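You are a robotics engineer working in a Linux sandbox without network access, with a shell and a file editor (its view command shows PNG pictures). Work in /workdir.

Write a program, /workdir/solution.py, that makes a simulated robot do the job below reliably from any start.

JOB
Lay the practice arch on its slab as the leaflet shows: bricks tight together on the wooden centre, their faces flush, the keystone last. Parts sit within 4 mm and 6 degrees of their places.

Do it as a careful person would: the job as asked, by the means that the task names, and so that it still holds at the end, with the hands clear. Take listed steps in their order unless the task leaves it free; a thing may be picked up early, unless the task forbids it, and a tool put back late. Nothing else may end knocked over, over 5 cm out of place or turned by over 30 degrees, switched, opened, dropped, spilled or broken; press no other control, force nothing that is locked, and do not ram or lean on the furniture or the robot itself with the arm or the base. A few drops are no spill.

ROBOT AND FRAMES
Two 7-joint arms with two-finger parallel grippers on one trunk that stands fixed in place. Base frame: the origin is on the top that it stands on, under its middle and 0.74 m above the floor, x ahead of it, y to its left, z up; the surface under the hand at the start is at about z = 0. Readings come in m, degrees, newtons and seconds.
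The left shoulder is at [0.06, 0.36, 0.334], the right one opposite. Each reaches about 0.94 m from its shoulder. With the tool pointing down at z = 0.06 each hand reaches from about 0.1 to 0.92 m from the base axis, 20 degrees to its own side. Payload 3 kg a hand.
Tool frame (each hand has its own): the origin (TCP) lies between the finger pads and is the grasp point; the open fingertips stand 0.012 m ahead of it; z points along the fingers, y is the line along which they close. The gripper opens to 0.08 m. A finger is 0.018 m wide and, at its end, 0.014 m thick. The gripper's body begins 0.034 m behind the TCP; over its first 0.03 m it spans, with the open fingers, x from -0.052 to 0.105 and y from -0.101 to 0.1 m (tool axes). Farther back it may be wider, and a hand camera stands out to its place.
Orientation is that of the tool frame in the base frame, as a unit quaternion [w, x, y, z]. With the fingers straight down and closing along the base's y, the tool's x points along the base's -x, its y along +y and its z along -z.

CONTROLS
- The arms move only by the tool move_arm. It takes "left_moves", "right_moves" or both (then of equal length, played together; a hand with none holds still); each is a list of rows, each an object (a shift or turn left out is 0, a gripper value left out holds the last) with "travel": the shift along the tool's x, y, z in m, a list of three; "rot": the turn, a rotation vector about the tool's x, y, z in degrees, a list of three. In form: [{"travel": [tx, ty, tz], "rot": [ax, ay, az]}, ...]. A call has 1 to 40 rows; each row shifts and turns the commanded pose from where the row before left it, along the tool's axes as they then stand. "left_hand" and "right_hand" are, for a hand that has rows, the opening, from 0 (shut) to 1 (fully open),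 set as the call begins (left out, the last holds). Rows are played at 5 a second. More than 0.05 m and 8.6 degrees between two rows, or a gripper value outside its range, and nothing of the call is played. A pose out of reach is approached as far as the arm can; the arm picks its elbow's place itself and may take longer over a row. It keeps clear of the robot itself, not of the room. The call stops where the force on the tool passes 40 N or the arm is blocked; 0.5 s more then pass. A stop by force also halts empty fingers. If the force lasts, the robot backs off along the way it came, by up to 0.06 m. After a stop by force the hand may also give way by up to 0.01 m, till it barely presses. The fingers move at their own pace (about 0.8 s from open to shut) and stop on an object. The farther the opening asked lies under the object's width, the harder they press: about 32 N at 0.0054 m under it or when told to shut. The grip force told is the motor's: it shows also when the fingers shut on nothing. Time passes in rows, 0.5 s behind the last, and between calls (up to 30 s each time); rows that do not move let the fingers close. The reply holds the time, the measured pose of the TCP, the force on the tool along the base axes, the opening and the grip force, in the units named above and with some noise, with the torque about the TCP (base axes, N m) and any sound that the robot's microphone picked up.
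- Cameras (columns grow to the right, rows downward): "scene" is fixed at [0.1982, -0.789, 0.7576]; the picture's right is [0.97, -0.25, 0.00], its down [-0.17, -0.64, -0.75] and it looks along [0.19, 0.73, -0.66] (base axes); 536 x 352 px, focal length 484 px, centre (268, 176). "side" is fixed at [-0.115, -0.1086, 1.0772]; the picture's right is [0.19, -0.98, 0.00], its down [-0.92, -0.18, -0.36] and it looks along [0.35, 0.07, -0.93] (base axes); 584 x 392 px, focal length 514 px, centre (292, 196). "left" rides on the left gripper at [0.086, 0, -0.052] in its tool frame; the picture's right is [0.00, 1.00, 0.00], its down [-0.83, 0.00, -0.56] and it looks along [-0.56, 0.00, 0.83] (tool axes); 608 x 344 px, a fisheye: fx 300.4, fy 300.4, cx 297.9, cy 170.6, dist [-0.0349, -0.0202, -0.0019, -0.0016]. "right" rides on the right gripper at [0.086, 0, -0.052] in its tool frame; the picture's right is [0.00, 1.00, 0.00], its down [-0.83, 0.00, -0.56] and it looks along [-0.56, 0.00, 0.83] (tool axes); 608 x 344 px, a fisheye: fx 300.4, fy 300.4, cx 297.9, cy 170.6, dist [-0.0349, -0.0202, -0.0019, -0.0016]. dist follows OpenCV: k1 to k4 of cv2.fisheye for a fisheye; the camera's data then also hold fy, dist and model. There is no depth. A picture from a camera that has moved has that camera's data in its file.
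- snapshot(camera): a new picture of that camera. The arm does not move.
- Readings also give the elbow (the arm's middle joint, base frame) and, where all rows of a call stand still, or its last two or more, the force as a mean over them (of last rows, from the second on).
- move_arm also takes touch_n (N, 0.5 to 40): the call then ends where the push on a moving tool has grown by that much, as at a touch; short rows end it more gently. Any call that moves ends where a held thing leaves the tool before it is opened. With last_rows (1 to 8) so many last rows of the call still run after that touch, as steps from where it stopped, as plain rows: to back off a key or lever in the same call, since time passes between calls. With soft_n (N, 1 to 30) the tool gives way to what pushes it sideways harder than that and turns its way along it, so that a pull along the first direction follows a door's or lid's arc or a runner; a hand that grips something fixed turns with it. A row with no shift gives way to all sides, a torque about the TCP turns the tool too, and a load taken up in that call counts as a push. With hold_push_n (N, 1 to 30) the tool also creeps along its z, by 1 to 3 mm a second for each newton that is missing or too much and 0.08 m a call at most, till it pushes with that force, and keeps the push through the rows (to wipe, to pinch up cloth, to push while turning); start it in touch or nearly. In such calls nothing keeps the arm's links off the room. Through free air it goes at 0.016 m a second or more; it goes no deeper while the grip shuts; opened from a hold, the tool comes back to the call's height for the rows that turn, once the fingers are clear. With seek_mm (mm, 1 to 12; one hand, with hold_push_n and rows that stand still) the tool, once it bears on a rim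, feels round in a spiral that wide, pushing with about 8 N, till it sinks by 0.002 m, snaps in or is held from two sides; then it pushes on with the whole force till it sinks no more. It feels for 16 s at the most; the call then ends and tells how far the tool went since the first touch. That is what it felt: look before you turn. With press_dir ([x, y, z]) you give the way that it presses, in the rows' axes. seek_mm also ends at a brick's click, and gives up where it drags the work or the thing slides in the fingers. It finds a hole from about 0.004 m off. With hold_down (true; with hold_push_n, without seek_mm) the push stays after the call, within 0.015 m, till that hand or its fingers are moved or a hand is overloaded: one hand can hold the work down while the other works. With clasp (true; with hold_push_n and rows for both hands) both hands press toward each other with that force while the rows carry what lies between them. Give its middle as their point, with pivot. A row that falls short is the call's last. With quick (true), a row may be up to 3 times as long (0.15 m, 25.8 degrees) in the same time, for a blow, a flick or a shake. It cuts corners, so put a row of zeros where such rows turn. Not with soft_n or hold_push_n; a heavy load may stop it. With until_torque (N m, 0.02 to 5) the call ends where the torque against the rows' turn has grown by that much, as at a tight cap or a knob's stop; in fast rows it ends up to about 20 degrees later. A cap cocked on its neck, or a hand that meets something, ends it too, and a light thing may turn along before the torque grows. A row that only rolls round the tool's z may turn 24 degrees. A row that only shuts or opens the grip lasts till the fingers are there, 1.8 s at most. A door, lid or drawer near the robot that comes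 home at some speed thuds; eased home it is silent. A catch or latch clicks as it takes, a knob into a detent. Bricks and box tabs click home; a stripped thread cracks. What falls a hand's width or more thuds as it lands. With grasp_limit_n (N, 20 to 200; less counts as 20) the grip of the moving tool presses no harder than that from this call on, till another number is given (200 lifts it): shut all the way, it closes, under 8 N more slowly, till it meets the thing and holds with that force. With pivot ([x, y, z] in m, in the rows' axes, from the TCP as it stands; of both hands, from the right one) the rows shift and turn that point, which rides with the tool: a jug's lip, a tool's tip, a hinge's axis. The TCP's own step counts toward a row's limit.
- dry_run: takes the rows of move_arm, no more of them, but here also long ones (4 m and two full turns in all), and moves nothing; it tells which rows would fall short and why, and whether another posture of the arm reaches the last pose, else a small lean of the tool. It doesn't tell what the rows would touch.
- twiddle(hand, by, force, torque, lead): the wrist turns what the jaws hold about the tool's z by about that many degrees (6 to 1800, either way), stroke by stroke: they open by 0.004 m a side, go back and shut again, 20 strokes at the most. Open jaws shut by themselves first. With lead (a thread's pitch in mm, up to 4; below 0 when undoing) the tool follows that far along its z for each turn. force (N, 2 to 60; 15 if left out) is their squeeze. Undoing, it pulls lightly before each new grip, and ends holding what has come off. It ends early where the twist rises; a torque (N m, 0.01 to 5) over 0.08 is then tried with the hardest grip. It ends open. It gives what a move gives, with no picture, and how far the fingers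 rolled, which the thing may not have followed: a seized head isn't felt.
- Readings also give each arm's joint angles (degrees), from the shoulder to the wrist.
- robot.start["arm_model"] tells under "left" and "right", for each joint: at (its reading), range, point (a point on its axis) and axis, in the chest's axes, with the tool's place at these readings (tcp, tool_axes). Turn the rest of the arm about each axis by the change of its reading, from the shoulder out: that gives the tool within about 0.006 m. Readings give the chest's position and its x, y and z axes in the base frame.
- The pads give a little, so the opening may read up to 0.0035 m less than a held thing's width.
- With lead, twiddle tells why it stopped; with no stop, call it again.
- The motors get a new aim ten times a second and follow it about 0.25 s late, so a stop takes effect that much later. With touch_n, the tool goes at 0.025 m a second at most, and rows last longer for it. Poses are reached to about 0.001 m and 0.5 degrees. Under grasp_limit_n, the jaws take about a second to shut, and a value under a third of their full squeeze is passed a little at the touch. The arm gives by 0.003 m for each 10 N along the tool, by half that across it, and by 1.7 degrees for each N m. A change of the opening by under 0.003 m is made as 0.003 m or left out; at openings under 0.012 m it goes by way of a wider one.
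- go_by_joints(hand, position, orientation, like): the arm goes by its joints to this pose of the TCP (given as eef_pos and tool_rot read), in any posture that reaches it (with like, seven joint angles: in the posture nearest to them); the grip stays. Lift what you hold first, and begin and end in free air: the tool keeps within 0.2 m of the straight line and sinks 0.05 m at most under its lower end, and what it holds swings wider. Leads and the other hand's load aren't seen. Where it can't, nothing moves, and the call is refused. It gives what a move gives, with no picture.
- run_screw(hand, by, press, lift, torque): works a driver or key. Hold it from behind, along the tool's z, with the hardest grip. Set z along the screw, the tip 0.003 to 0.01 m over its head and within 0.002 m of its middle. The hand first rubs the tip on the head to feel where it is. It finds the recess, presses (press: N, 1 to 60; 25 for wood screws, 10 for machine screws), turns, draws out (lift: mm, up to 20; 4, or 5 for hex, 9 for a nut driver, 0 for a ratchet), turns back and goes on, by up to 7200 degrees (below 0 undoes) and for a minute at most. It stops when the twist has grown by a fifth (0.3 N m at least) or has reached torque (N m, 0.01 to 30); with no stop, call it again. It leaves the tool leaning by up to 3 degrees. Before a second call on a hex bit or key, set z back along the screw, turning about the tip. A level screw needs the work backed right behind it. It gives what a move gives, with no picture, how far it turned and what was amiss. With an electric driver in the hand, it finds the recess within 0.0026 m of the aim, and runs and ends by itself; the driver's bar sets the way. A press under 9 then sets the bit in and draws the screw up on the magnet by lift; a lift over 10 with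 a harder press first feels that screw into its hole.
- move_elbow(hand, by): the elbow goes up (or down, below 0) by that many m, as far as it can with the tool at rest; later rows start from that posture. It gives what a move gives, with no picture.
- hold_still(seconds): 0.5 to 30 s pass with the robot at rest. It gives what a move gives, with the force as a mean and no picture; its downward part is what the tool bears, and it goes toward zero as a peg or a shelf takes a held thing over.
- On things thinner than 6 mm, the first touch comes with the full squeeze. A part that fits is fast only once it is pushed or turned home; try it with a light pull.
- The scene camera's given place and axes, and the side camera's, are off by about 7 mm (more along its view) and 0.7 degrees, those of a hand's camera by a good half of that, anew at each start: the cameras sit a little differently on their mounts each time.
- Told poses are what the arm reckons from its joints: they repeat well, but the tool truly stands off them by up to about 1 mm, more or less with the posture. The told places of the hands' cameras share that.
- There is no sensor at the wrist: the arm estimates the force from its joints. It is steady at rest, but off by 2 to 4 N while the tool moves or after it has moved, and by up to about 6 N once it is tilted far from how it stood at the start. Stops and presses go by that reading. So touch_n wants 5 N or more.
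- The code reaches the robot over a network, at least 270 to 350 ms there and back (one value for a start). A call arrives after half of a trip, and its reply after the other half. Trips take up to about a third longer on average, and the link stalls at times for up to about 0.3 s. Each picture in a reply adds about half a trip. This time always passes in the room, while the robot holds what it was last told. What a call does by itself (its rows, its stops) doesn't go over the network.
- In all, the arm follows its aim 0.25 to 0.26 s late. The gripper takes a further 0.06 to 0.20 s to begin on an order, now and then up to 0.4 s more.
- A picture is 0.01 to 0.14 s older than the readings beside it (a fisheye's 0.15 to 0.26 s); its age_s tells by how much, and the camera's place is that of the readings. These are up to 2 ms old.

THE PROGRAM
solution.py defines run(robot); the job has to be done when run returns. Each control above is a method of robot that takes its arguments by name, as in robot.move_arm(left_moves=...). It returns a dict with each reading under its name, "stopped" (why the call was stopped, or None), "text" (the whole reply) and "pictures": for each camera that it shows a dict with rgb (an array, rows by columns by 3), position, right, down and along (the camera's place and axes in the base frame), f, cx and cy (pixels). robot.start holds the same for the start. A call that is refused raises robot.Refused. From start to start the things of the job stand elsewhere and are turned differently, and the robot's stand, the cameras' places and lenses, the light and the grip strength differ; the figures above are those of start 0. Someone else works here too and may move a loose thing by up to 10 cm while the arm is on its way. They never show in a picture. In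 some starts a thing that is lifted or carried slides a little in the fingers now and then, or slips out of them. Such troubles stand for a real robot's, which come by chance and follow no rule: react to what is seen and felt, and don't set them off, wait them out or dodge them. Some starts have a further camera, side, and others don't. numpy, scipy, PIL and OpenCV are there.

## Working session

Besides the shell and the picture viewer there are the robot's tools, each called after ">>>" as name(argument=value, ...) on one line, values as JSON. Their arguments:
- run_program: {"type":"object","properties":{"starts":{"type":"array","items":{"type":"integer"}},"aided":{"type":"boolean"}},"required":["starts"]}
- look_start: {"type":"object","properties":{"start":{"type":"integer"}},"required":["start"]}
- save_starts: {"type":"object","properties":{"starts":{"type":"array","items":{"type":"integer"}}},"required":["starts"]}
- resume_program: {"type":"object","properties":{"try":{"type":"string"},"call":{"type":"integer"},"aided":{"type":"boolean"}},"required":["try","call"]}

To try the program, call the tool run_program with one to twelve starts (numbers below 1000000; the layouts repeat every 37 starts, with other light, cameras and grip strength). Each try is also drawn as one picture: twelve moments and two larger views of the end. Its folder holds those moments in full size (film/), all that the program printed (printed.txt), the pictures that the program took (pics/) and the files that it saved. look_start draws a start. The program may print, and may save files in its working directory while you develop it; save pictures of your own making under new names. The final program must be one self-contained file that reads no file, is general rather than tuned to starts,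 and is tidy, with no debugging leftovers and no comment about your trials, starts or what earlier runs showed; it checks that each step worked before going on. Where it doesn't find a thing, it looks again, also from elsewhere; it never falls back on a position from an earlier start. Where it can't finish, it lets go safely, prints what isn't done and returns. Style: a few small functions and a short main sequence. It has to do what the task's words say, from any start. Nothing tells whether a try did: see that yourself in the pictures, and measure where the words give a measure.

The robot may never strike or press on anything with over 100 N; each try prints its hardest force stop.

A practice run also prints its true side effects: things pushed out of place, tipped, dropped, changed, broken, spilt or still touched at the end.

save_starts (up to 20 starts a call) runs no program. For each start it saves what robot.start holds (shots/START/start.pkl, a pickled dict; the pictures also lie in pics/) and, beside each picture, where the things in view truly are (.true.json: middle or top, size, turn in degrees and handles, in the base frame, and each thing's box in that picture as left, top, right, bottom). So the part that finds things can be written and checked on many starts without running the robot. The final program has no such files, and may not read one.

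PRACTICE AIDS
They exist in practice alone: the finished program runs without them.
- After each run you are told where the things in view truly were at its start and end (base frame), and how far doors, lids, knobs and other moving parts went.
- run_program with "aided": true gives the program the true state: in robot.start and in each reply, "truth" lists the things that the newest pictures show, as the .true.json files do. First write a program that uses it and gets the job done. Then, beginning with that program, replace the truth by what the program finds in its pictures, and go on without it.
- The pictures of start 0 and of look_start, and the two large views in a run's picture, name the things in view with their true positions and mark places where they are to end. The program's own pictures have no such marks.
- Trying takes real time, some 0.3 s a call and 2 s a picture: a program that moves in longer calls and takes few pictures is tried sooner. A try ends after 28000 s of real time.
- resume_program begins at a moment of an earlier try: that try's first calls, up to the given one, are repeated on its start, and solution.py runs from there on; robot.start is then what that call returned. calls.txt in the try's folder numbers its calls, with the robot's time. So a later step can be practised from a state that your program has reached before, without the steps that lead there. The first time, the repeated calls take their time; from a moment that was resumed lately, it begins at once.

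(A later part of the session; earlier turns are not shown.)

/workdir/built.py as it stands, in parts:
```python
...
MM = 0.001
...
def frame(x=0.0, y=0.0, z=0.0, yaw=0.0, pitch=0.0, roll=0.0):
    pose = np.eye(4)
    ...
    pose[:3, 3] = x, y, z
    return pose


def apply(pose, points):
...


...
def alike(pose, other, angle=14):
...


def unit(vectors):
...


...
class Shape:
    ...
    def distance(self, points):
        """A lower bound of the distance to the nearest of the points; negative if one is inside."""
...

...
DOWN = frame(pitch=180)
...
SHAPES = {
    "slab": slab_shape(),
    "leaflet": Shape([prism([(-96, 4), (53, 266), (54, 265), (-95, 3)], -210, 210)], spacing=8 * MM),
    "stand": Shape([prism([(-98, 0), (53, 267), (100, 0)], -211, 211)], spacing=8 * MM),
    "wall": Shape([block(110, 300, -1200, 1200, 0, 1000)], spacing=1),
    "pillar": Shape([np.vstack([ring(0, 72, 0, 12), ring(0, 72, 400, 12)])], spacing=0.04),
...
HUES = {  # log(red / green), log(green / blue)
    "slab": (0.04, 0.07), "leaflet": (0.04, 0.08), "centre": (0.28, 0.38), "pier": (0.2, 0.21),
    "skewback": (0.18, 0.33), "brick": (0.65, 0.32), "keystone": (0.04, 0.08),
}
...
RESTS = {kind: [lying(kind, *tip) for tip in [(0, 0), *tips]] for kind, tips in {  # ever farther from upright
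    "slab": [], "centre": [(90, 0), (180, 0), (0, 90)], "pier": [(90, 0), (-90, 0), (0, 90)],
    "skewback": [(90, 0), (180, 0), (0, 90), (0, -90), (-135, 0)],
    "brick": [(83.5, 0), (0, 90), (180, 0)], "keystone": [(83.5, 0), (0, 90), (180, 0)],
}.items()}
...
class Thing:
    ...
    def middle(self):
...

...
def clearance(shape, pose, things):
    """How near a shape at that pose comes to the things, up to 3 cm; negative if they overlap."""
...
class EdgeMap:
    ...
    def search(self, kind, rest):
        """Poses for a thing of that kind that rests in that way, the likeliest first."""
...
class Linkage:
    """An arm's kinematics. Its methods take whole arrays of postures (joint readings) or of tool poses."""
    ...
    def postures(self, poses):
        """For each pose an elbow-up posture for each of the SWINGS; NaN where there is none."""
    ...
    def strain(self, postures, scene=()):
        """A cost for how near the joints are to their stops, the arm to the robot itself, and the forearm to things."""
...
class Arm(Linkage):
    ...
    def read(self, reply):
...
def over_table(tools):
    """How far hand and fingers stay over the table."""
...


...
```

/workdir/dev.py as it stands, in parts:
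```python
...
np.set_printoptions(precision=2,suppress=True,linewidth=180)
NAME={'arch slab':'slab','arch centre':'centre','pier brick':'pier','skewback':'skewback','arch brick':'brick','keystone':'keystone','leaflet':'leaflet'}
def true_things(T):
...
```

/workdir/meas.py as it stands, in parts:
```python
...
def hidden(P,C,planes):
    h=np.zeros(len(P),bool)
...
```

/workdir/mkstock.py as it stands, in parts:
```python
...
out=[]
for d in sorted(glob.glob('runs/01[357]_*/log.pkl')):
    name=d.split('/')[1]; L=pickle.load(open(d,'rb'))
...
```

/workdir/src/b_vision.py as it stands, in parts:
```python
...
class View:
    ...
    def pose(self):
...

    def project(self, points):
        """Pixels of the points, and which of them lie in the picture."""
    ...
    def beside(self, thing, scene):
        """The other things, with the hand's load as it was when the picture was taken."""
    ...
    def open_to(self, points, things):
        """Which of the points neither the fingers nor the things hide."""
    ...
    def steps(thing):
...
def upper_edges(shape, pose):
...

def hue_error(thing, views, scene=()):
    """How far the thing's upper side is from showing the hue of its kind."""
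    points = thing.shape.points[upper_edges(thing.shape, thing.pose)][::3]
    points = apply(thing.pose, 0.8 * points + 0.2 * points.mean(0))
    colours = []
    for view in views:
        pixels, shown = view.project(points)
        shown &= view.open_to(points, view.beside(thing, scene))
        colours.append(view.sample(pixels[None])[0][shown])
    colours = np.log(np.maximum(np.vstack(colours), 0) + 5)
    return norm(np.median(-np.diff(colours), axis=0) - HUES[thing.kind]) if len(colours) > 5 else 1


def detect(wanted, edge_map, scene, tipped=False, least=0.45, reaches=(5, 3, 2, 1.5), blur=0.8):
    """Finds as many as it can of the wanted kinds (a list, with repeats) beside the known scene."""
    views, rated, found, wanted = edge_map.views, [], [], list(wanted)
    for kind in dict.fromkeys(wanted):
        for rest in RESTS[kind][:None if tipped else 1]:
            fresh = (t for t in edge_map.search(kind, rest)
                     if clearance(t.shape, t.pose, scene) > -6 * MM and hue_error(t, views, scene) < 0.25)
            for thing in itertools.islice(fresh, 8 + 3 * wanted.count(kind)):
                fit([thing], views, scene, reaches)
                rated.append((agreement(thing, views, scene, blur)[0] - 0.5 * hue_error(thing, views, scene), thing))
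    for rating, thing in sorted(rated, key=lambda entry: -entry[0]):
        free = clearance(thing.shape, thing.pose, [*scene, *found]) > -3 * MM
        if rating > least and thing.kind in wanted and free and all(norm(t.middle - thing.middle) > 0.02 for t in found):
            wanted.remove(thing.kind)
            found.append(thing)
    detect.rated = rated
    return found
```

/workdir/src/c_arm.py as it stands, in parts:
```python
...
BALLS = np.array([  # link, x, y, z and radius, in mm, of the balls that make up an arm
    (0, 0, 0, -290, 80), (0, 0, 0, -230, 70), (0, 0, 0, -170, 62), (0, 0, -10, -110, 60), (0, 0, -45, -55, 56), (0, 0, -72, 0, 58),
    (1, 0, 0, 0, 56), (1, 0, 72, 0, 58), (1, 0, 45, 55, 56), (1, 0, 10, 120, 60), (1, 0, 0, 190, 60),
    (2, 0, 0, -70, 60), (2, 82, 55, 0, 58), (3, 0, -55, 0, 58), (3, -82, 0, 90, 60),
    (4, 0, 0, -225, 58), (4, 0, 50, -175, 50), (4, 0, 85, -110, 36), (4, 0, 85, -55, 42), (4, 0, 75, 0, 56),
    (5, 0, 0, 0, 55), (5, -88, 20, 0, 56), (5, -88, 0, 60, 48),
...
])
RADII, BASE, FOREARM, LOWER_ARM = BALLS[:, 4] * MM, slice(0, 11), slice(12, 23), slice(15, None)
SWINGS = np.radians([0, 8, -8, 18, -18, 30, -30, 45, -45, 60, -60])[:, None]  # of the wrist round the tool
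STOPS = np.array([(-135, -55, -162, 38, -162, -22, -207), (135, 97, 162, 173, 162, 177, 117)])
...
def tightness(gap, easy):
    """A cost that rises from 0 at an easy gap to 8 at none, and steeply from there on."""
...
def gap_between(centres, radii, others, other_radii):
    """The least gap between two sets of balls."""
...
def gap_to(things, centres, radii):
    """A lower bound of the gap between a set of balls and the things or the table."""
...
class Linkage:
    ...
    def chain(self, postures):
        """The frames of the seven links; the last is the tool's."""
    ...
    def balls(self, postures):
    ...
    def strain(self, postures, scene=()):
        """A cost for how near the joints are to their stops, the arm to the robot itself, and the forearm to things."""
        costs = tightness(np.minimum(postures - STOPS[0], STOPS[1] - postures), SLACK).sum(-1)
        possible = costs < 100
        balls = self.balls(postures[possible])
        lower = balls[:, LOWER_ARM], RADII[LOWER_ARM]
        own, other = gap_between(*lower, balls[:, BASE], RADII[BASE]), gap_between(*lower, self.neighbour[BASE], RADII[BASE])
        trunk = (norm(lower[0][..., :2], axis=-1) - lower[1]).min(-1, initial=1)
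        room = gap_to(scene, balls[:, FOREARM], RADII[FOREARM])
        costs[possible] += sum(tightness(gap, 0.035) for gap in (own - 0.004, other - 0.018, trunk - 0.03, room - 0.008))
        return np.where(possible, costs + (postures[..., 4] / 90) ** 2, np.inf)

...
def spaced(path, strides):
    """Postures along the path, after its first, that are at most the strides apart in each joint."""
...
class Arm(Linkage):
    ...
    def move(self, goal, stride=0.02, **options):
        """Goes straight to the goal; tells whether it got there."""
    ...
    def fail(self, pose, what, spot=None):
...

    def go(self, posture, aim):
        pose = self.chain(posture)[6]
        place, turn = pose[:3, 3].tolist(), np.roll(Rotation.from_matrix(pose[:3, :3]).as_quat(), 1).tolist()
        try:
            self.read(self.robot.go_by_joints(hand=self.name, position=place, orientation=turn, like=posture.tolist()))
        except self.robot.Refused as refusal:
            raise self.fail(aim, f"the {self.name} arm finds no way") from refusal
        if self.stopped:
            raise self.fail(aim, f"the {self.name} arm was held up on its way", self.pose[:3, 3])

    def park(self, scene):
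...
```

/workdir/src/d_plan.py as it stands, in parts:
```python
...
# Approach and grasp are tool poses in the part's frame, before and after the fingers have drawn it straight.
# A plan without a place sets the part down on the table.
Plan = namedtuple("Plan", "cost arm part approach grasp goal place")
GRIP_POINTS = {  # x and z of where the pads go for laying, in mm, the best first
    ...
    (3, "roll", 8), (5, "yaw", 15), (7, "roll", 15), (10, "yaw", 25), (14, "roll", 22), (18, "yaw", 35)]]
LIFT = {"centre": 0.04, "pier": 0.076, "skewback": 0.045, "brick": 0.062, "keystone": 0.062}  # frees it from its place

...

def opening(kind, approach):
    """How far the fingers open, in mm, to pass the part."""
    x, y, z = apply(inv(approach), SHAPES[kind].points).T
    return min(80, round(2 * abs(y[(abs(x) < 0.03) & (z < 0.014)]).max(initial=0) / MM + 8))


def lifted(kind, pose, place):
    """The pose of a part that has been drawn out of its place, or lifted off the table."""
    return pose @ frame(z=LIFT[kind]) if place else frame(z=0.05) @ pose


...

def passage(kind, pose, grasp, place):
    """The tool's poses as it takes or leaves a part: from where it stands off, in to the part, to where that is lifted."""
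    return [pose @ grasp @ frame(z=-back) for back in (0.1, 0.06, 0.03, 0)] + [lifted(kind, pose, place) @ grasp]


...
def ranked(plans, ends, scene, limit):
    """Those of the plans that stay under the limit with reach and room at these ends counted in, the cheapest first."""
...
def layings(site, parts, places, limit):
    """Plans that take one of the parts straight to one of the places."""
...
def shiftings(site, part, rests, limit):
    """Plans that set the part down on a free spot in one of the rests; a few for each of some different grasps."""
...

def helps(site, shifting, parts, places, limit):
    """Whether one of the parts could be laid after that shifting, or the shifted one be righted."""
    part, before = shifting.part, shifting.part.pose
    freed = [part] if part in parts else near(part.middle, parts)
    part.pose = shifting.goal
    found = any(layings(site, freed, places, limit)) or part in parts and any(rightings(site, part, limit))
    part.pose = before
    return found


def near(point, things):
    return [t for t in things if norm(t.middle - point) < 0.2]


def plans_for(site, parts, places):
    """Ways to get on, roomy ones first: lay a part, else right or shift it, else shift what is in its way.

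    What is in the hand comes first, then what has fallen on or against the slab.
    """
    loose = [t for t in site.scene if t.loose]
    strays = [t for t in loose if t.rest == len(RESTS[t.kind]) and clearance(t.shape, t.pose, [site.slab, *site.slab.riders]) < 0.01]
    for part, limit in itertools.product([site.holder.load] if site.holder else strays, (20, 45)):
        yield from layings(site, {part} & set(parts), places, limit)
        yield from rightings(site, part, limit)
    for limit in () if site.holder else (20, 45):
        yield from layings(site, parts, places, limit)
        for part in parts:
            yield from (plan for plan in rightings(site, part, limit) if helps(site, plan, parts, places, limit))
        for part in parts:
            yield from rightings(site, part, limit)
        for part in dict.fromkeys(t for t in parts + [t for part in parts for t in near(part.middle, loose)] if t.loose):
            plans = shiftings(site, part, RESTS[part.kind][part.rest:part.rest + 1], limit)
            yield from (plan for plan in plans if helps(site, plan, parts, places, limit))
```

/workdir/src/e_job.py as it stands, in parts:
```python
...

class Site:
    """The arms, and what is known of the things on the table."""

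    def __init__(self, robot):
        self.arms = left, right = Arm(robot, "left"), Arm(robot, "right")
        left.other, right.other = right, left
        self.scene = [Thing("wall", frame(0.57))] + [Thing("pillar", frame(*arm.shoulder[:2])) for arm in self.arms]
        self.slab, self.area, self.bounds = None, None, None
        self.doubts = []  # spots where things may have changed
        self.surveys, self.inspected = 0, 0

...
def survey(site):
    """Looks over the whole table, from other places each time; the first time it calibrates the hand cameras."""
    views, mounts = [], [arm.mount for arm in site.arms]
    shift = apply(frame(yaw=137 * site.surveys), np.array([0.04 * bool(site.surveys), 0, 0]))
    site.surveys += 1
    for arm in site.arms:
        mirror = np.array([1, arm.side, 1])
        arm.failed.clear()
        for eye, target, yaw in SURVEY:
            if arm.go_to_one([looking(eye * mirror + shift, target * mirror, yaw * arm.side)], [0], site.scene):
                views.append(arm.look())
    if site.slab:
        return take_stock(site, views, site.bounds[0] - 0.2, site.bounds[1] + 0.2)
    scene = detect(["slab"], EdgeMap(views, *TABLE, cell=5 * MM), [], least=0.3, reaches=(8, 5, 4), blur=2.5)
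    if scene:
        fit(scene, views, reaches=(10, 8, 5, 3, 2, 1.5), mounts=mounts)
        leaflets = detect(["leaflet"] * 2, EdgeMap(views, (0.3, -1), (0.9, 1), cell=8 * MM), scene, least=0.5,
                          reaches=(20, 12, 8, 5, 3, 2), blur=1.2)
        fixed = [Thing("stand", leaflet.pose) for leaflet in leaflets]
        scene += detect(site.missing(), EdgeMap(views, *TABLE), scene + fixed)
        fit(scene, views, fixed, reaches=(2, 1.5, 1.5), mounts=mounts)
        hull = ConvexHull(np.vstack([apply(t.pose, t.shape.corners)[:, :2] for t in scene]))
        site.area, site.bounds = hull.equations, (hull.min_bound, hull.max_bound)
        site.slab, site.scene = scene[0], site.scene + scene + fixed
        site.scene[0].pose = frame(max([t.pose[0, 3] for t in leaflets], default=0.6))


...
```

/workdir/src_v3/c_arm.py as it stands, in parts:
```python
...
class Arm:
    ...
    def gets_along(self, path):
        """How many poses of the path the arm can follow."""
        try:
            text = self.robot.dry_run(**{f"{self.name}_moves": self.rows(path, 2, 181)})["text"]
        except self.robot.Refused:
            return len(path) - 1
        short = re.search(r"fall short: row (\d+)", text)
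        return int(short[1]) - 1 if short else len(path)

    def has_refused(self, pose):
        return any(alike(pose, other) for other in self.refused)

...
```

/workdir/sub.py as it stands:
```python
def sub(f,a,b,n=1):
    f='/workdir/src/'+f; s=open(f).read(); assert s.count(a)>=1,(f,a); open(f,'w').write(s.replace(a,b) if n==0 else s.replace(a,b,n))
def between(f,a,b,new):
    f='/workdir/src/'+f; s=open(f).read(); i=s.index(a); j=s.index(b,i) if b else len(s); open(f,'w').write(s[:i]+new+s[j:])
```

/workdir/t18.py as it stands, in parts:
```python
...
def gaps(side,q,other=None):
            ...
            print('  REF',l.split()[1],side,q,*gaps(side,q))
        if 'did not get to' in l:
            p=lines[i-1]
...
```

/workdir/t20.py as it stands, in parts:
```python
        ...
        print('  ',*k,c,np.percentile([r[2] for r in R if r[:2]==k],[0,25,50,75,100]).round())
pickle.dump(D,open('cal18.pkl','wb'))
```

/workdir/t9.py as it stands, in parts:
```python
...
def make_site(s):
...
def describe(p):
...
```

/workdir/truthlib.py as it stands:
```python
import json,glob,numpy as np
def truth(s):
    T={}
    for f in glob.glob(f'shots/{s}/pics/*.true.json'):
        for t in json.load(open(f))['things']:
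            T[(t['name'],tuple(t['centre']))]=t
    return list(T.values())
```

```bash
cd /workdir && export OMP_NUM_THREADS=1 && cat > t24.py <<'E'
from dev import *
import sys
R={}
for f in sorted(glob.glob('runs/01[357]_*/log.txt')):
    aim=None; st=False
    for l in open(f):
        m=re.search(r'(AIM|SEATED|RELEASED) (\w+) \((.*)\)',l)
        if 'NOTE short' in l and float(re.findall(r'-?\d+\.\d*',l)[-1])>10: st=True
        if m:
            v=np.array([float(x) for x in m.group(3).replace('|','').split()])
            if m.group(1)=='AIM': aim=v; st=False
            elif m.group(1)=='SEATED': R.setdefault((m.group(2),st),[]).append(np.r_[aim,v])
for k,v in sorted(R.items()):
    v=np.array(v); print(k,len(v),'\n  mean',v.mean(0),'\n  std ',v.std(0))
# true seats
for kind,name in (('pier','pier brick'),('skewback','skewback'),('centre','arch centre')):
    X=[]
    for d in sorted(glob.glob('runs/01[357]_*/log.pkl')):
        T={}
        for v in pickle.load(open(d,'rb'))['views'][-14:]:
            for t in v['truth']: T[(t['name'],*np.round(t['centre'],2))]=t
        s=[t for t in T.values() if t['name']=='arch slab']
        if not s: continue
        P=frame(*s[-1]['centre'][:2],0,s[-1]['yaw'])
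        for t in T.values():
            c=apply(inv(P),np.array(t['centre']))*1000
            if t['name']==name and abs(c[1])<8 and abs(c[0])<130 and 40<c[2]<85 and t['tilt']%180<3: X.append(abs(c[0]))
    print(kind,len(X),np.mean(X),np.std(X),np.percentile(X,[0,10,50,90,100]),t['size'])
E
python t24.py
```

```text
('brick', False) 83 
  mean [ 0.04 -0.07 12.09 -0.03 -0.05  0.06  0.15  0.1  -0.54  0.   -0.02  0.01] 
  std  [0.54 0.45 0.53 0.24 0.57 0.23 0.63 0.62 0.94 0.19 0.29 0.18]
('brick', True) 4 
  mean [ 0.6  -0.25 53.93  0.15 -0.12  0.27 -0.05  0.07 51.8   0.08  0.08  0.22] 
  std  [1.01 0.64 0.36 0.09 0.31 0.15 0.75 0.46 0.54 0.11 0.19 0.08]
('centre', False) 21 
  mean [ 0.15  0.22 11.77  0.1  -0.02  0.06  0.36  0.16 -0.17  0.01 -0.13 -0.06] 
  std  [0.54 0.74 0.39 0.18 0.21 0.2  0.59 0.54 1.02 0.22 0.3  0.19]
('keystone', False) 7 
  mean [-0.3  -0.01 11.7   0.23  0.21  0.04  0.01  0.26 -0.16 -0.06  0.19 -0.03] 
  std  [0.7  0.38 0.4  0.32 1.05 0.18 0.75 0.59 0.84 0.18 0.27 0.14]
('pier', False) 38 
  mean [ 0.02 -0.04 68.08 -0.08  0.07  0.05  0.13  0.05 -0.43 -0.01 -0.15 -0.06] 
  std  [0.39 0.38 0.5  0.2  0.22 0.24 0.62 0.74 1.02 0.18 0.2  0.17]
('pier', True) 10 
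  mean [ 0.18 -0.22 67.98 -0.02  0.13 -0.12 -0.8  -0.03 12.56  0.03  0.16  0.05] 
  std  [ 0.39  0.31  0.21  0.15  0.13  0.24  1.08  0.49 15.09  0.11  0.27  0.2 ]
('skewback', False) 35 
  mean [-0.04 -0.1  36.96 -0.02 -0.15  0.04  0.09  0.02 -0.47 -0.02  0.11 -0.01] 
  std  [0.43 0.41 0.49 0.3  0.5  0.25 0.69 0.49 0.91 0.19 0.32 0.18]
('skewback', True) 2 
  mean [ 0.05  2.25 37.1   0.   -0.1   0.05  0.55  0.2  13.45 -0.1   0.05  0.1 ] 
  std  [ 0.15  0.15  0.1   0.1   0.2   0.15  0.35  1.4  12.95  0.1   0.05  0.2 ]
pier 41 121.39147334274134 0.517904881974953 [120.   121.   121.19 122.03 122.14] [0.42, 0.193, 0.265]
skewback 36 121.27943815710965 0.6192596062003201 [120.   120.64 121.08 122.03 122.26] [0.42, 0.193, 0.265]
centre 21 0.8622672605311604 0.4554009459474222 [0.   0.03 1.   1.02 2.  ] [0.42, 0.193, 0.265]
```

```bash
cd /workdir && export OMP_NUM_THREADS=1 && cp -r src src_v4 && python - <<'E'
from sub import *
# ---- arm
sub('c_arm.py','''RADII, BASE, FOREARM, LOWER_ARM = BALLS[:, 4] * MM, slice(0, 11), slice(12, 23), slice(15, None)
''','''RADII, BASE, FOREARM, LOWER_ARM, OUTER_ARM = BALLS[:, 4] * MM, slice(0, 11), slice(12, 23), slice(15, None), slice(11, None)
KEEP_OFF = np.array([40] * 3 + [6] * 8) * MM  # how far the robot keeps an arm from the balls of its own base
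''')
between('c_arm.py','        lower = balls[:, LOWER_ARM], RADII[LOWER_ARM]\n','        return np.where(possible','''        own = gap_between(balls[:, LOWER_ARM], RADII[LOWER_ARM], balls[:, BASE], RADII[BASE] + KEEP_OFF)
        other = gap_between(balls[:, OUTER_ARM], RADII[OUTER_ARM], self.neighbour, RADII)
        trunk = (norm(balls[..., :2], axis=-1) - RADII).min(-1)
        room = gap_to(scene, balls[:, FOREARM], RADII[FOREARM])
        costs[possible] += sum(tightness(gap, 0.03) for gap in (own, other - 0.043, trunk - 0.037, room - 0.008))
''')
sub('c_arm.py','''        except self.robot.Refused as refusal:
            raise self.fail(aim, f"the {self.name} arm finds no way") from refusal
        if self.stopped:
            raise self.fail(aim, f"the {self.name} arm was held up on its way", self.pose[:3, 3])
''','''        except self.robot.Refused:
            all(self.move(self.chain(step)[6], stride=0.04) for step in spaced([self.posture, posture], 25))
        if self.stopped:
            raise self.fail(aim, f"the {self.name} arm was held up on its way", self.pose[:3, 3])
        if not alike(self.pose, pose):
            raise self.fail(aim, f"the {self.name} arm finds no way")
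''')
sub('c_arm.py','''    def go(self, posture, aim):
''','''    def go(self, posture, aim):
        """Goes to the posture by the joints or, where that is refused, along the same way in straight steps."""
''')
# ---- vision
between('b_vision.py','def hue_error(','def detect(','''def hues_at(points, view, things):
    """The hues that the view shows at the points; NaN where they are hidden."""
    pixels, shown = view.project(points)
    shown[shown] = view.open_to(points[shown], things)
    columns, rows = np.where(shown[:, None], pixels, 0).round().astype(int).T
    return np.where(shown[:, None], -np.diff(np.log(view.image[rows, columns] + 5)), np.nan)


def hue_error(thing, views, scene=()):
    """How far the thing's upper side is from showing the hue of its kind."""
    points = thing.shape.points[upper_edges(thing.shape, thing.pose)][::3]
    points = apply(thing.pose, 0.8 * points + 0.2 * points.mean(0))
    hues = np.vstack([hues_at(points, view, view.beside(thing, scene)) for view in views])
    return norm(np.nanmedian(hues, axis=0) - HUES[thing.kind]) if np.isfinite(hues[:, 0]).sum() > 5 else 1


def hue_votes(thing, points, views, scene):
    """For each point, how many views show the thing's hue there and how many another.

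    A view has no say where something of a like hue lies behind the point.
    """
    errors = []
    for view in views:
        others = view.beside(thing, scene)
        alike_in_hue = [t for t in others if t.kind in HUES and norm(np.subtract(HUES[t.kind], HUES[thing.kind])) < 0.3]
        telling = view.open_to(points + 0.15 * unit(points - view.pose[:3, 3]), alike_in_hue)
        errors.append(np.where(telling, norm(hues_at(points, view, others) - HUES[thing.kind], axis=1), np.nan))
    return (np.array(errors) < 0.25).sum(0), (np.array(errors) >= 0.25).sum(0)


''')
# ---- job
sub('e_job.py','''        self.scene = [Thing("wall", frame(0.57))] + [Thing("pillar", frame(*arm.shoulder[:2])) for arm in self.arms]
''','''        self.scene = walls(0.57, -0.63, 0.63) + [Thing("pillar", frame(*arm.shoulder[:2])) for arm in self.arms]
''')
sub('e_job.py','''class Site:''','''def walls(ahead, right, left):
    """Bounds for the arms, a hand's width beyond these lines; what the room holds out there is not known."""
    return [Thing("wall", frame(ahead)), Thing("wall", frame(y=right, yaw=-90)), Thing("wall", frame(y=left, yaw=90))]


class Site:''')
sub('e_job.py','''        site.scene[0].pose = frame(max([t.pose[0, 3] for t in leaflets], default=0.6))
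''','''        site.scene[:3] = walls(max([t.pose[0, 3] for t in leaflets], default=0.6),
                               min(-0.63, hull.min_bound[1] - 0.15), max(0.63, hull.max_bound[1] + 0.15))
''')
E
cat t9.py
```

```text
from dev import *
import sys
class FakeRobot:
    def __init__(s,n): s.start=pickle.load(open(f'shots/{n}/start.pkl','rb'))
def make_site(s):
    T=true_things(truth(s)); site=Site(FakeRobot(s)); [setattr(a,'posture',PARKED) for a in site.arms]; mov=[t for t in T if t.kind!='leaflet']; L=[t for t in T if t.kind=='leaflet']
    site.slab=mov[0]; h=ConvexHull(np.vstack([apply(t.pose,t.shape.corners)[:,:2] for t in mov])); site.area=h.equations; site.bounds=h.min_bound,h.max_bound
    site.scene=mov+[Thing('stand',t.pose) for t in L]+[Thing('wall',frame(L[0].pose[0,3]))]+[Thing('pillar',frame(*a.shoulder[:2])) for a in site.arms]
    return site
def describe(p):
    skew=round(min(apart(t @ p.grasp, p.approach)[1] for t in TWINS[p.part.kind]))
    tilt=np.degrees(np.arccos(min(1,-(p.part.pose@p.approach)[2,2])))
    d=f'{p.part.kind[0]}{p.arm.name[0].upper()}{p.cost:.0f}'+(f's{skew}' if skew else '')+(f't{tilt:.0f}' if tilt>35 else '')
    return d if p.place else f'[{d} {"xyz"[abs(p.grasp[:3,1]).argmax()]} r{p.part.rest}>{Thing(p.part.kind,p.goal).rest}]'
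def step(site):
    parts,places=site.next_step()
    if not places: return None
    kind=places[0][0]
    if not parts:
        t=Thing(kind,site.slab.pose@PLACES[places[0]]); t.place=places[0]; site.scene.append(t); site.slab.riders.append(t); return '(unseen)'
    p=next(plans_for(site,parts,places),None)
    if p is None:
        out=f'**{kind}{parts[0].pose[:2,3]}r{parts[0].rest}>{places}**'; p=Plan(0,None,parts[0],None,None,site.slab.pose@PLACES[places[0]],places[0])
    else: out=describe(p)
    p.part.pose,p.part.place=p.goal,p.place
    if p.place: site.slab.riders.append(p.part)
    return out
def play(site):
    out=[]
    while len(out)<25 and (o:=step(site)): out.append(o)
    return out
if __name__=='__main__':
  for s in (map(int,sys.argv[1:]) if len(sys.argv)>1 else range(37)):
    t0=time.time(); out=play(make_site(s)); print(s,round(time.time()-t0),' '.join(o for o in out if len(o)>4 or int(o[2:])>7),flush=True)
```

```bash
cd /workdir && export OMP_NUM_THREADS=1 && python - <<'E'
s=open('t9.py').read()
s=s.replace("[Thing('wall',frame(L[0].pose[0,3]))]","walls(L[0].pose[0,3],min(-.63,h.min_bound[1]-.15),max(.63,h.max_bound[1]+.15))")
open('t9.py','w').write(s)
E
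python -c "import dev"; (python t9.py $(seq 0 2 36) > o1.txt 2>&1 & python t9.py $(seq 1 2 35) > o2.txt 2>&1; wait); sort -n o1.txt o2.txt | cut -c1-220
```

```text
Still running in the background as job /tmp/bash_jobs.1000/c07b44a2ceeb (pid 6034).
```

```bash
cd /workdir && sort -n o1.txt o2.txt | cut -c1-220
```

```text
0 16 cR4s8 pL9 [bL5 x r0>0] bL7s15
1 11 pR9
2 114 pR9s8 **pier[ 0.14 -0.22]r0>[('pier', -1)]** [sL36s22t62 y r0>0] [kR14s15 x r0>0]
3 16 cR9s8 pR11 bL9 bR16s8t49 [bL13s8 y r0>0] bR10
4 13 pR16s8 [bR7t50 x r0>0] bL9s8
5 93 cL4s8 pR16s15 [sL29s35 y r0>0]
6 27 cL4s8 pL14s8 bR11s8 bR13s15 [bL6 x r0>0]
7 9 pL9 sL11t40
8 15 pL14 [sR18s8t41 y r0>0] sL8s15 [bR2 x r0>0]
9 12 pL11s8 bR4s8
10 11 pL9 sL8s15 bR20s25
11 16 cR4s8 pR9 [pL4 y r0>0] pL11
12 17 pR16s15 sR16s15
13 8 pR15s8 sR13 bR14t56 bR6t40 bL13s8 bR20s15t35
14 19 sR7s15 bL5s15 [bL6 x r0>0]
15 10 bL15s15
16 93 pL12s8 **pier[0.23 0.32]r0>[('pier', 1)]** sR11s15 bR5s8 bL11s15 kL6s8
17 76 cR4s8 pL8 **skewback[0.21 0.33]r0>[('skewback', 1)]** bR12s15 bL12s15
18 16 cL7s8 pL9 pR14s15 sR7s8
19 20 pL10 bL8s8 [bR3 x r0>0]
20 22 cL3s8 pR11 [pR7s8 y r0>0] pR20s8 [sR18s8t41 y r0>0] bL7s8 bL11s15 kL9s15
21 15 pR10 [pL13t40 y r0>0] bR13
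22 157 cR8s15 pL14s8 [pL8t40 y r0>0] pR10 **skewback[-0.01  0.23]r0>[('skewback', -1)]** bR10s8 bR16s15
23 41 [cR12t50 y r0>0] pR10 bR16s15t35 [bL19s8 x r0>0] bR13
24 9 sL13s15
25 18 cL11s8 pL9s8 pR14s8 sR6s8 bR7t40 [bL2 x r0>0] kL19s25
26 12 bR7s8 bL14s15 bL18s8t41
27 45 cL7s8 pR11 sR9t48 bR17s15t40 bL17s25 [bL4 x r0>0] kR8t40
28 10 pL9s8
29 18 pL18s15 pL19s15 [bR2 x r0>0] bR18s15
30 15 cR3s8 bL4s8 bR17s15
31 31 pR8 bL5s15 [bL1 x r0>0]
32 13 cL5s8 pR8 kL8s15
33 25 cL6s8 pR8 bL9s8 [bR3 x r0>0] [bL1 x r0>0]
35 20 cR6s8 pL9s8 pR16s15 bL8 bL13s8 [bR3 x r0>0] bR17s25 kL6s8
```

```bash
cd /workdir && export OMP_NUM_THREADS=1 && python - <<'E'
from sub import *
sub('d_plan.py','''# A plan without a place sets the part down on the table.
''','''# A plan without a place sets the part down on the table, or pushes it along if its grasp lies beside the part.
''')
sub('d_plan.py','''LIFT = {''','''PUSHES = [(abs(roll) / 10, frame(pitch=pitch, roll=roll) @ frame(yaw=yaw) @ DOWN)  # tool poses for a push along x
          for roll in (0, 15, -15, 30, -30) for pitch in (0, -25) for yaw in range(0, 360, 90)]
LIFT = {''')
between('d_plan.py','def opening(','def lifted(','''def opening(kind, approach):
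    """How far the fingers open, in mm, to pass the part; beside it they stay shut."""
    if SHAPES[kind].distance(approach[None, :3, 3]) > 0.02:
        return 0
    x, y, z = apply(inv(approach), SHAPES[kind].points).T
    return min(80, round(2 * abs(y[(abs(x) < 0.03) & (z < 0.014)]).max(initial=0) / MM + 8))


''')
sub('d_plan.py','''def passage(''','''def halfway(plan):
    return (plan.part.pose + plan.goal) / 2, plan.grasp, None


def passage(''')
between('d_plan.py','def helps(','def near(','''def pushings(site, part, limit):
    """Plans that push the part square to one of its sides; one for each spot that it can get to."""
    others = [t for t in site.scene if t is not part]
    for plane in part.shape.planes[0] @ inv(part.pose):
        ahead = -unit(plane[:2])
        spot = part.middle[:2] + ahead * (plane @ (*part.middle, 1) - 0.032)
        start = inv(part.pose) @ frame(*spot, 0.024, yaw=np.degrees(np.arctan2(*ahead[::-1])))
        for length in np.arange(0.02, 0.15, 0.02) if abs(plane[2]) < 0.3 else ():
            goal = frame(*ahead * length) @ part.pose
            if clearance(part.shape, goal, others) < 0.005 or (site.area @ (*goal[:2, 3], 1)).max() > 0:
                break
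            plans = [Plan(cost, arm, part, start @ tool, start @ tool, goal, None) for cost, tool in PUSHES for arm in site.arms]
            yield from itertools.islice(ranked(plans, [taking, halfway, leaving], site.scene, limit), int(length > 0.05))


def helps(site, shifting, parts, places, limit):
    """Whether one of the parts could be laid after that shifting, or the shifted one be righted, or be taken if it was pushed."""
    part, before = shifting.part, shifting.part.pose
    freed = [part] if part in parts else near(part.middle, parts)
    part.pose = shifting.goal
    rests = RESTS[part.kind][:part.rest + (opening(part.kind, shifting.grasp) == 0)]
    found = any(layings(site, freed, places, limit)) or part in parts and any(shiftings(site, part, rests, limit))
    part.pose = before
    return found


''')
sub('d_plan.py','''            yield from (plan for plan in plans if helps(site, plan, parts, places, limit))
''','''            yield from (plan for plan in plans if helps(site, plan, parts, places, limit))
        for part in parts:
            plans = sorted(pushings(site, part, limit), key=lambda plan: plan.cost)
            yield from (plan for plan in plans if helps(site, plan, parts, places, limit))
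''')
s=open('t9.py').read()
s=s.replace('''    return d if p.place''','''    if opening(p.part.kind,p.grasp)==0: return f'[PUSH {d} {(p.goal-p.part.pose)[:2,3]}]'
    return d if p.place''')
open('t9.py','w').write(s)
E
python -c "import dev"; (timeout 560 python t9.py 2 17 5 > o1.txt 2>&1 & timeout 560 python t9.py 16 22 > o2.txt 2>&1; wait); sort -n o1.txt o2.txt | cut -c1-220
```

```text
2 126 pR9s8 [PUSH pL4 [ 0.13 -0.05]] pL14 [sL36s22t62 y r0>0] [kR14s15 x r0>0]
5 117 cL4s8 pR16s15 [sL29s35 y r0>0]
16 121 pL12s8 **pier[0.23 0.32]r0>[('pier', 1)]** sR11s15 bR5s8 bL11s15 kL6s8
17 90 cR4s8 pL8 **skewback[0.21 0.33]r0>[('skewback', 1)]** bR12s15 bL12s15
22 205 cR8s15 pL14s8 [pL8t40 y r0>0] pR10 **skewback[-0.01  0.23]r0>[('skewback', -1)]** bR10s8 bR16s15
```

```bash
cd /workdir && export OMP_NUM_THREADS=1 && cat > t25.py <<'E'
from t9 import *
def topview(site,S=900):
    im=np.full((620,900,3),255,np.uint8); f=lambda p:np.c_[450-p[:,1]*S,560-p[:,0]*S].astype(np.int32)
    for t in site.scene:
        if t.kind!='wall':
            c=apply(t.pose,t.shape.corners)[:,:2]; cv2.polylines(im,[f(c[ConvexHull(c).vertices])],True,(0,0,0) if t.kind!='brick' else (0,0,255),1)
            cv2.putText(im,t.kind[:2],tuple(f(t.middle[None])[0]-(8,-4)),0,.4,(255,0,0))
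    return im
if __name__=='__main__':
    ims=[]
    for s in (2,5,16,17,22,20):
        site=make_site(s); im=topview(site); cv2.putText(im,str(s),(10,30),0,1,(0,0,0)); ims.append(cv2.resize(im,None,fx=.75,fy=.75,interpolation=cv2.INTER_AREA))
    cv2.imwrite('v/a.png',np.vstack([np.hstack(ims[i:i+2]) for i in (0,2,4)]))
E
python t25.py
```

```text
(no output)
```

View /workdir/v/a.png

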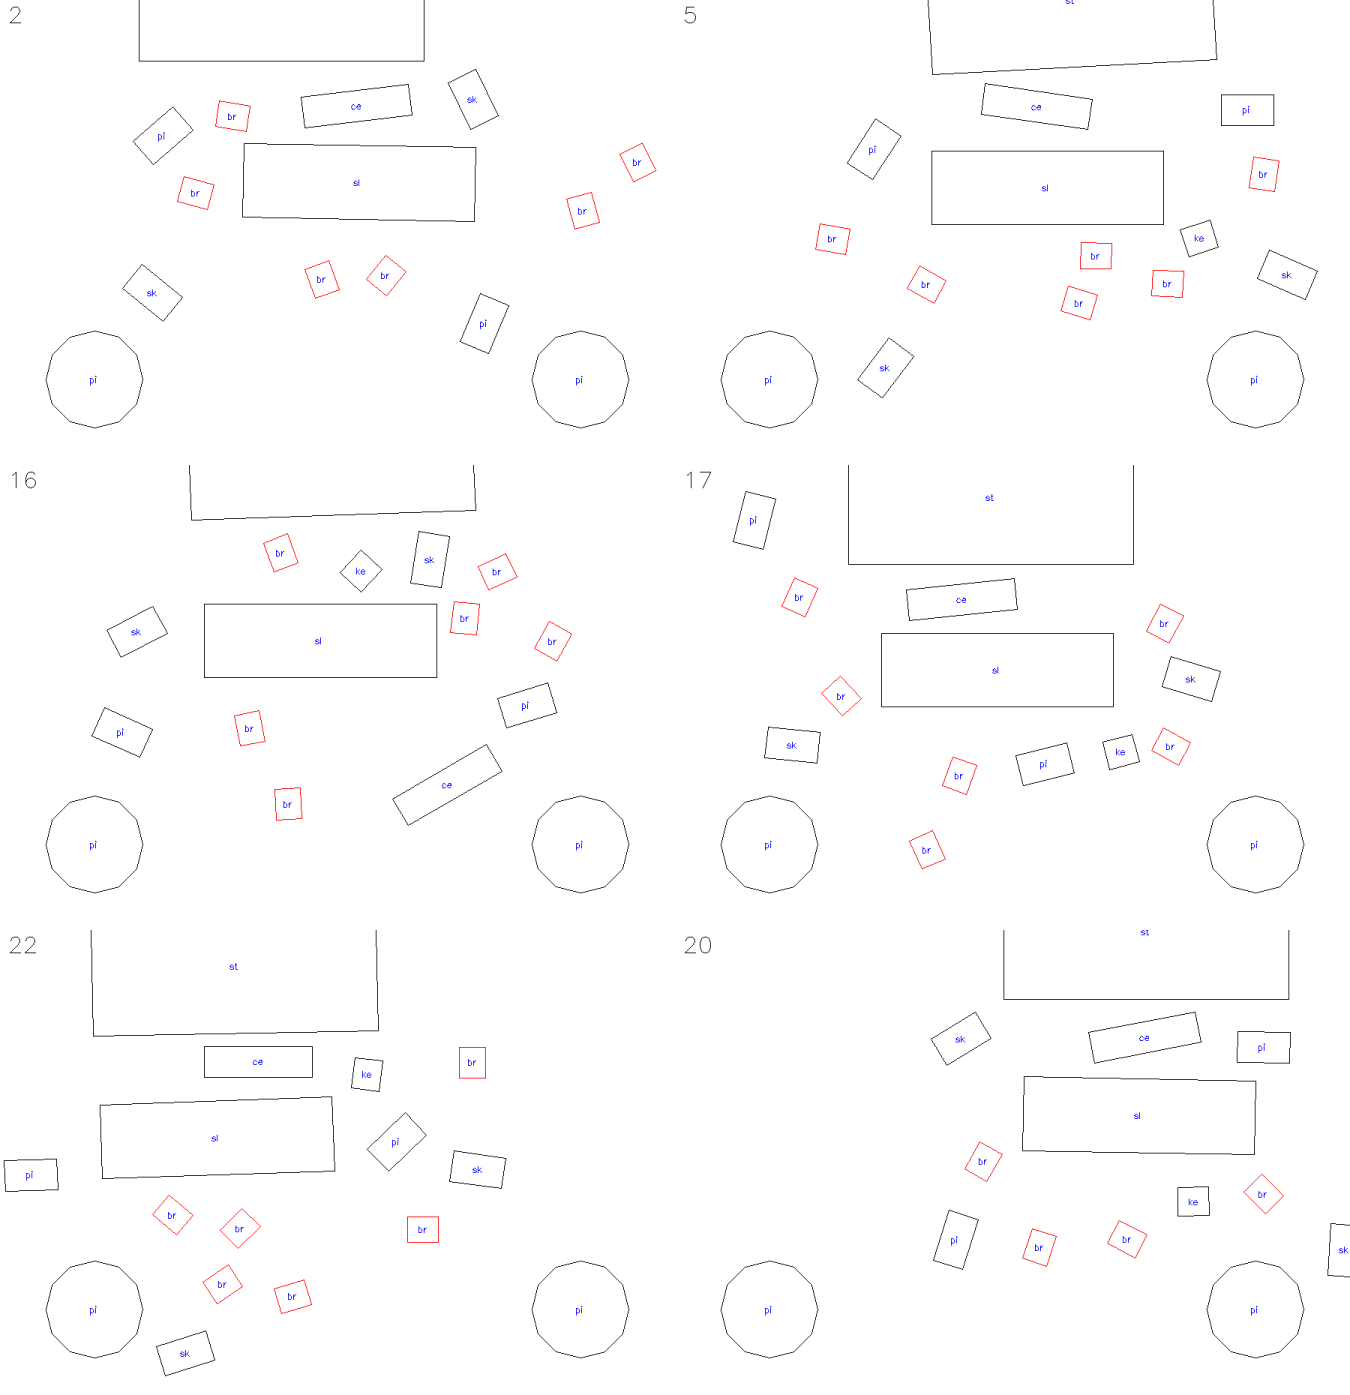

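```bash
cd /workdir && export OMP_NUM_THREADS=1 && cat > t26.py <<'E'
from t9 import *
from t18 import gaps
import built
for s,kind,xy in ((16,'pier',(.23,.32)),(17,'skewback',(.21,.33)),(22,'skewback',(0,.23))):
    site=make_site(s); part=min((t for t in site.scene if t.kind==kind),key=lambda t:norm(t.middle[:2]-xy)); print(s,part.middle)
    for p in pushings(site,part,100): print('   ',describe(p))
    for plane in part.shape.planes[0] @ inv(part.pose):
        if abs(plane[2])>.8: continue
        ahead = -unit(plane[:2]); spot = part.middle[:2] + ahead * (plane @ (*part.middle, 1) - 0.032)
        start = frame(*spot, 0.024, yaw=np.degrees(np.arctan2(*ahead[::-1])))
        for arm in site.arms:
            T=np.array([start@frame(pitch=p,roll=r)@frame(yaw=y)@DOWN for r in range(-60,61,15) for p in (0,-25,-50,20) for y in range(0,360,45)]); I=[(r,p,y) for r in range(-60,61,15) for p in (0,-25,-50,20) for y in range(0,360,45)]
            Q=arm.postures(T); c=arm.strain(Q); c[over_table(T)<0]=np.inf; i,j=np.unravel_index(c.argmin(),c.shape)
            print('  ',ahead,plane[2].round(1),arm.name,I[i],'%.0f'%c.min(),(c.min(1)<20).sum(),*(gaps(arm.side,Q[i,j])[:1] if c.min()<1e5 else ()))
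E
sed -i 's/^for d in sorted(glob.glob(.runs\/%s_/for d in () if __name__!="__main__" else sorted(glob.glob('"'"'runs\/%s_/' t18.py; python t26.py
```

```text
16 [0.23 0.32 0.02]
   [-0.41 -0.91] 0.0 left (-45, -25, 135) 0 13 own   94(29,1) other  586(13,7) trunk  235(5)
   [-0.41 -0.91] 0.0 right (-30, 0, 270) 0 9 own  212(15,10) other   87(30,0) trunk  141(12)
   [ 0.91 -0.41] 0.0 left (-45, 0, 90) 2329 0 own  -30(18,7) other  533(13,7) trunk  248(5)
   [ 0.91 -0.41] 0.0 right (0, 20, 180) 804 0 own  202(15,10) other   20(30,0) trunk  104(12)
   [-0.91  0.41] 0.0 left (-15, -50, 180) 0 26 own  115(15,10) other  434(13,7) trunk  174(13)
   [-0.91  0.41] 0.0 right (0, -25, 0) 0 32 own  201(15,10) other  127(19,3) trunk  179(12)
   [0.41 0.91] 0.0 left (45, -25, 225) 0 7 own   76(31,0) other  428(26,0) trunk  173(13)
   [0.41 0.91] 0.0 right (15, 0, 90) 0 10 own  183(15,10) other   73(31,0) trunk  121(12)
17 [0.21 0.33 0.02]
   [-0.1  -0.99] 0.7 left (-45, -25, 135) 3 3 own   54(30,0) other  605(28,0) trunk  285(0)
   [-0.1  -0.99] 0.7 right (-30, 0, 270) 2 2 own  212(15,10) other   58(30,0) trunk  122(12)
   [ 0.99 -0.1 ] 0.0 left (-60, 0, 0) inf 0
   [ 0.99 -0.1 ] 0.0 right (0, 20, 180) 1384 0 own  204(15,10) other    3(31,0) trunk   95(12)
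   [-0.99  0.1 ] 0.0 left (-15, -50, 180) 0 13 own  104(29,1) other  501(13,7) trunk  244(5)
   [-0.99  0.1 ] 0.0 right (-15, -25, 315) 0 24 own  200(15,10) other   89(30,0) trunk  186(12)
   [0.1  0.99] 0.0 left (45, -25, 225) 0 8 own   72(29,1) other  437(26,0) trunk  232(28)
   [0.1  0.99] 0.0 right (15, 0, 45) 0 10 own  188(15,10) other   74(30,0) trunk  117(12)
22 [-0.01  0.23  0.02]
   [ 0.31 -0.95] 0.7 left (45, 0, 270) 874 0 own    0(18,7) other  441(25,0) trunk  155(25)
   [ 0.31 -0.95] 0.7 right (15, 20, 135) 597 0 own  177(15,10) other   26(31,0) trunk   68(13)
   [0.95 0.31] 0.0 left (0, -50, 180) 0 10 own   83(31,0) other  297(17,7) trunk   84(12)
   [0.95 0.31] 0.0 right (0, -50, 180) 8 5 own  181(15,10) other   83(31,0) trunk   74(13)
   [-0.95 -0.31] 0.0 left (-45, 0, 90) 996 0 own   11(29,1) other  335(21,1) trunk   87(21)
   [-0.95 -0.31] 0.0 right (-15, 20, 225) 834 0 own  170(15,10) other   19(30,0) trunk   46(15)
   [-0.31  0.95] 0.0 left (0, -25, 180) 10 2 own   68(16,9) other  298(21,7) trunk   46(21)
   [-0.31  0.95] 0.0 right (15, 0, 0) 10 2 own  166(15,10) other   64(21,4) trunk   37(19)
```

```bash
cd /workdir && export OMP_NUM_THREADS=1 && cat > t27.py <<'E'
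from dev import *
from t18 import gaps
OLD=[45,-15,-95,135,-10,45,-45]
for d in sorted(glob.glob('runs/017_*/log.txt')):
    lines=open(d).read().split('\n')
    for i,l in enumerate(lines):
        if ' mv ' in l and 'did not get' not in lines[i+1] and float(l.split(' w ')[1].split()[1])>10 and float(l.split(' w ')[1].split()[0])<.08:
            q=[int(x) for x in re.findall(r'-?\d+',l[l.index(' q ['):])]; side=1 if 'left' in l else -1
            g,p=gaps(side,q,OLD); n=[int(x) for x in re.findall(r'(-?\d+)\(',g)]
            if n[0]<45 or n[1]<50 or n[2]<40: print(d[5:17],l.split()[1],g,p)
D=pickle.load(open('cal18.pkl','rb')); R=[]
for o in D:
    if 'q2' in o and o['cat']!='trunk':
        L=Linkage(o['side']); b=L.balls(o['q2']); n=Linkage(-o['side']).balls(o['other']) if o['cat']=='other' else b
        d=norm(b[15:,None]-n[:11],axis=-1)-RADII[15:,None]-RADII[:11]; i,j=np.unravel_index(d.argmin(),d.shape)
        w=np.sort(d[:8].min(1))[0]
        if i+15>=25 and j<3 and w>d.min()+.02:
            v=b[i+15]-n[0]; R.append((abs(np.degrees(np.arctan2(v[1],v[0]))),b[i+15,2]*1000,d.min()*1000,i+15,j))
R=np.array(R)
for z0,z1 in ((0,80),(80,125),(125,200)):
    print('z',z0,z1)
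    for a in range(0,120,20):
        r=R[(R[:,0]>=a)&(R[:,0]<a+20)&(R[:,1]>=z0)&(R[:,1]<z1)]
        print('  ',a,' '.join('%d:%.0f'%(x[3],x[2]) for x in r[np.argsort(r[:,3])]))
E
python t27.py
```

```text
017_start13/ c147 own  140(17,7) other   80(26,3) trunk   32(19) [0.09 0.11 0.12]
017_start13/ c238 own  196(15,10) other   86(21,4) trunk   34(13) [ 0.26 -0.27  0.03]
017_start13/ c430 own  155(15,10) other   37(27,0) trunk  100(20) [ 0.1  -0.15  0.04]
017_start13/ c570 own  188(15,10) other   33(28,1) trunk   80(12) [0.23 0.3  0.05]
017_start17/ c188 own  188(15,10) other   33(27,0) trunk  161(18) [0.21 0.29 0.04]
017_start17/ c370 own  193(15,10) other   51(19,3) trunk    7(12) [0.28 0.26 0.04]
017_start17/ c408 own  196(15,10) other   37(27,1) trunk  136(13) [ 0.2  -0.24  0.05]
017_start20/ c226 own   34(30,0) other  332(12,5) trunk  152(11) [ 0.14 -0.49  0.03]
017_start20/ c436 own  157(15,10) other   42(26,1) trunk  108(13) [ 0.17 -0.17  0.04]
017_start20/ c513 own  208(15,10) other   40(27,0) trunk   31(13) [ 0.23 -0.38  0.05]
017_start5/l c174 own  167(15,10) other   47(26,1) trunk   64(19) [0.1  0.17 0.03]
z 0 80
   0 28:30 29:29 31:32
   20 27:26 27:29 27:27 28:33 28:31 29:32 29:28
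   40 27:29 27:26 28:29 28:32 28:30 28:32 28:27
   60 28:28 29:31 29:26 29:29 31:34
   80 29:93
   100 
z 80 125
   0 25:30 25:67 25:26 25:31 25:33 25:27 26:24 27:35 27:33 27:33 27:28 27:30 28:33 28:33 29:60 29:26 29:29 29:32
   20 25:32 25:33 26:30 26:33 26:33 26:30 27:36 27:31 27:35 27:36 28:40 28:33 28:36 28:35 29:32 29:30 29:34
   40 25:34 25:34 25:34 26:34 26:28 26:35 26:34 26:38 27:40 27:38 28:38 28:38 28:39 28:39 29:31 29:35 29:35 29:34 29:34 29:35 29:32
   60 26:35 26:24 28:33 28:40 29:32 29:34 29:33 29:32 29:31 29:26 29:37
   80 26:22 28:39 28:34 31:47
   100 
z 125 200
   0 25:100 25:33 25:42 25:28 25:32 26:32 26:37 27:40 27:41 29:78 29:19 29:33 29:36
   20 25:36 25:34 25:34 25:35 25:38 25:38 26:41 26:42 26:32 27:36 27:38 27:38 29:114 29:37 29:37 29:1
   40 25:33 25:38 26:34 26:25 26:30 26:28 26:40 26:33 27:39 27:41 28:38 29:37 29:37 29:37 29:38
   60 25:35 25:34 26:35 26:42 26:39 26:28 29:36 29:8 29:4
   80 26:38 29:37 29:2 31:30
   100 
```

```bash
cd /workdir && export OMP_NUM_THREADS=1 && python - <<'E'
from sub import *
sub('c_arm.py','''KEEP_OFF = np.array([40] * 3 + [6] * 8) * MM  # how far the robot keeps an arm from the balls of its own base
''','''FROM_OWN, FROM_OTHER, FROM_TRUNK = RADII + MM * np.array([  # the balls, with the berth that the robot gives them
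    [31, 36, 39] + [6] * 29, [31, 36, 39] + [40] * 29, [12] * 15 + [34] * 17])
''')
between('c_arm.py','        own = gap_between(balls[:, LOWER_ARM]','        return np.where(possible','''        own = gap_between(balls[:, LOWER_ARM], RADII[LOWER_ARM], balls[:, BASE], FROM_OWN[BASE])
        other = gap_between(balls[:, OUTER_ARM], RADII[OUTER_ARM], self.neighbour, FROM_OTHER)
        trunk = (norm(balls[..., :2], axis=-1) - FROM_TRUNK).min(-1)
        room = gap_to(scene, balls[:, FOREARM], RADII[FOREARM]) - 0.008
        costs[possible] += sum(tightness(gap, 0.03) for gap in (own, other, trunk, room))
''')
between('d_plan.py','PUSHES = [','LIFT = {','''PUSHES = [(abs(roll) / 10, frame(pitch=pitch, roll=roll) @ frame(yaw=yaw) @ DOWN)  # tool poses for a push along x
          for roll in range(-45, 46, 15) for pitch in (0, -25, -45) for yaw in range(0, 360, 30)]
''')
E
python -c "import dev"; (timeout 560 python t9.py 2 17 5 > o1.txt 2>&1 & timeout 560 python t9.py 16 22 > o2.txt 2>&1; wait); sort -n o1.txt o2.txt | cut -c1-220
```

```text
2 117 pR9s8 [PUSH pL4 [ 0.13 -0.05]] pL14 sL33s15t57 [kR14s15 x r0>0]
5 88 cL4s8 pR16s15 sL27s35
16 83 pL9 [PUSH pR7 [-0.05 -0.11]] pR17s15 sR11s15 bR5s8 bR11s15 kL6s8
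17 48 cR4s8 pL8 sR31s35 bL9 bR11s15
22 199 cR8s15 pL14s8 [pL8t40 y r0>0] pR10 **skewback[-0.01  0.23]r0>[('skewback', -1)]** bR9s8 bR11s8
```

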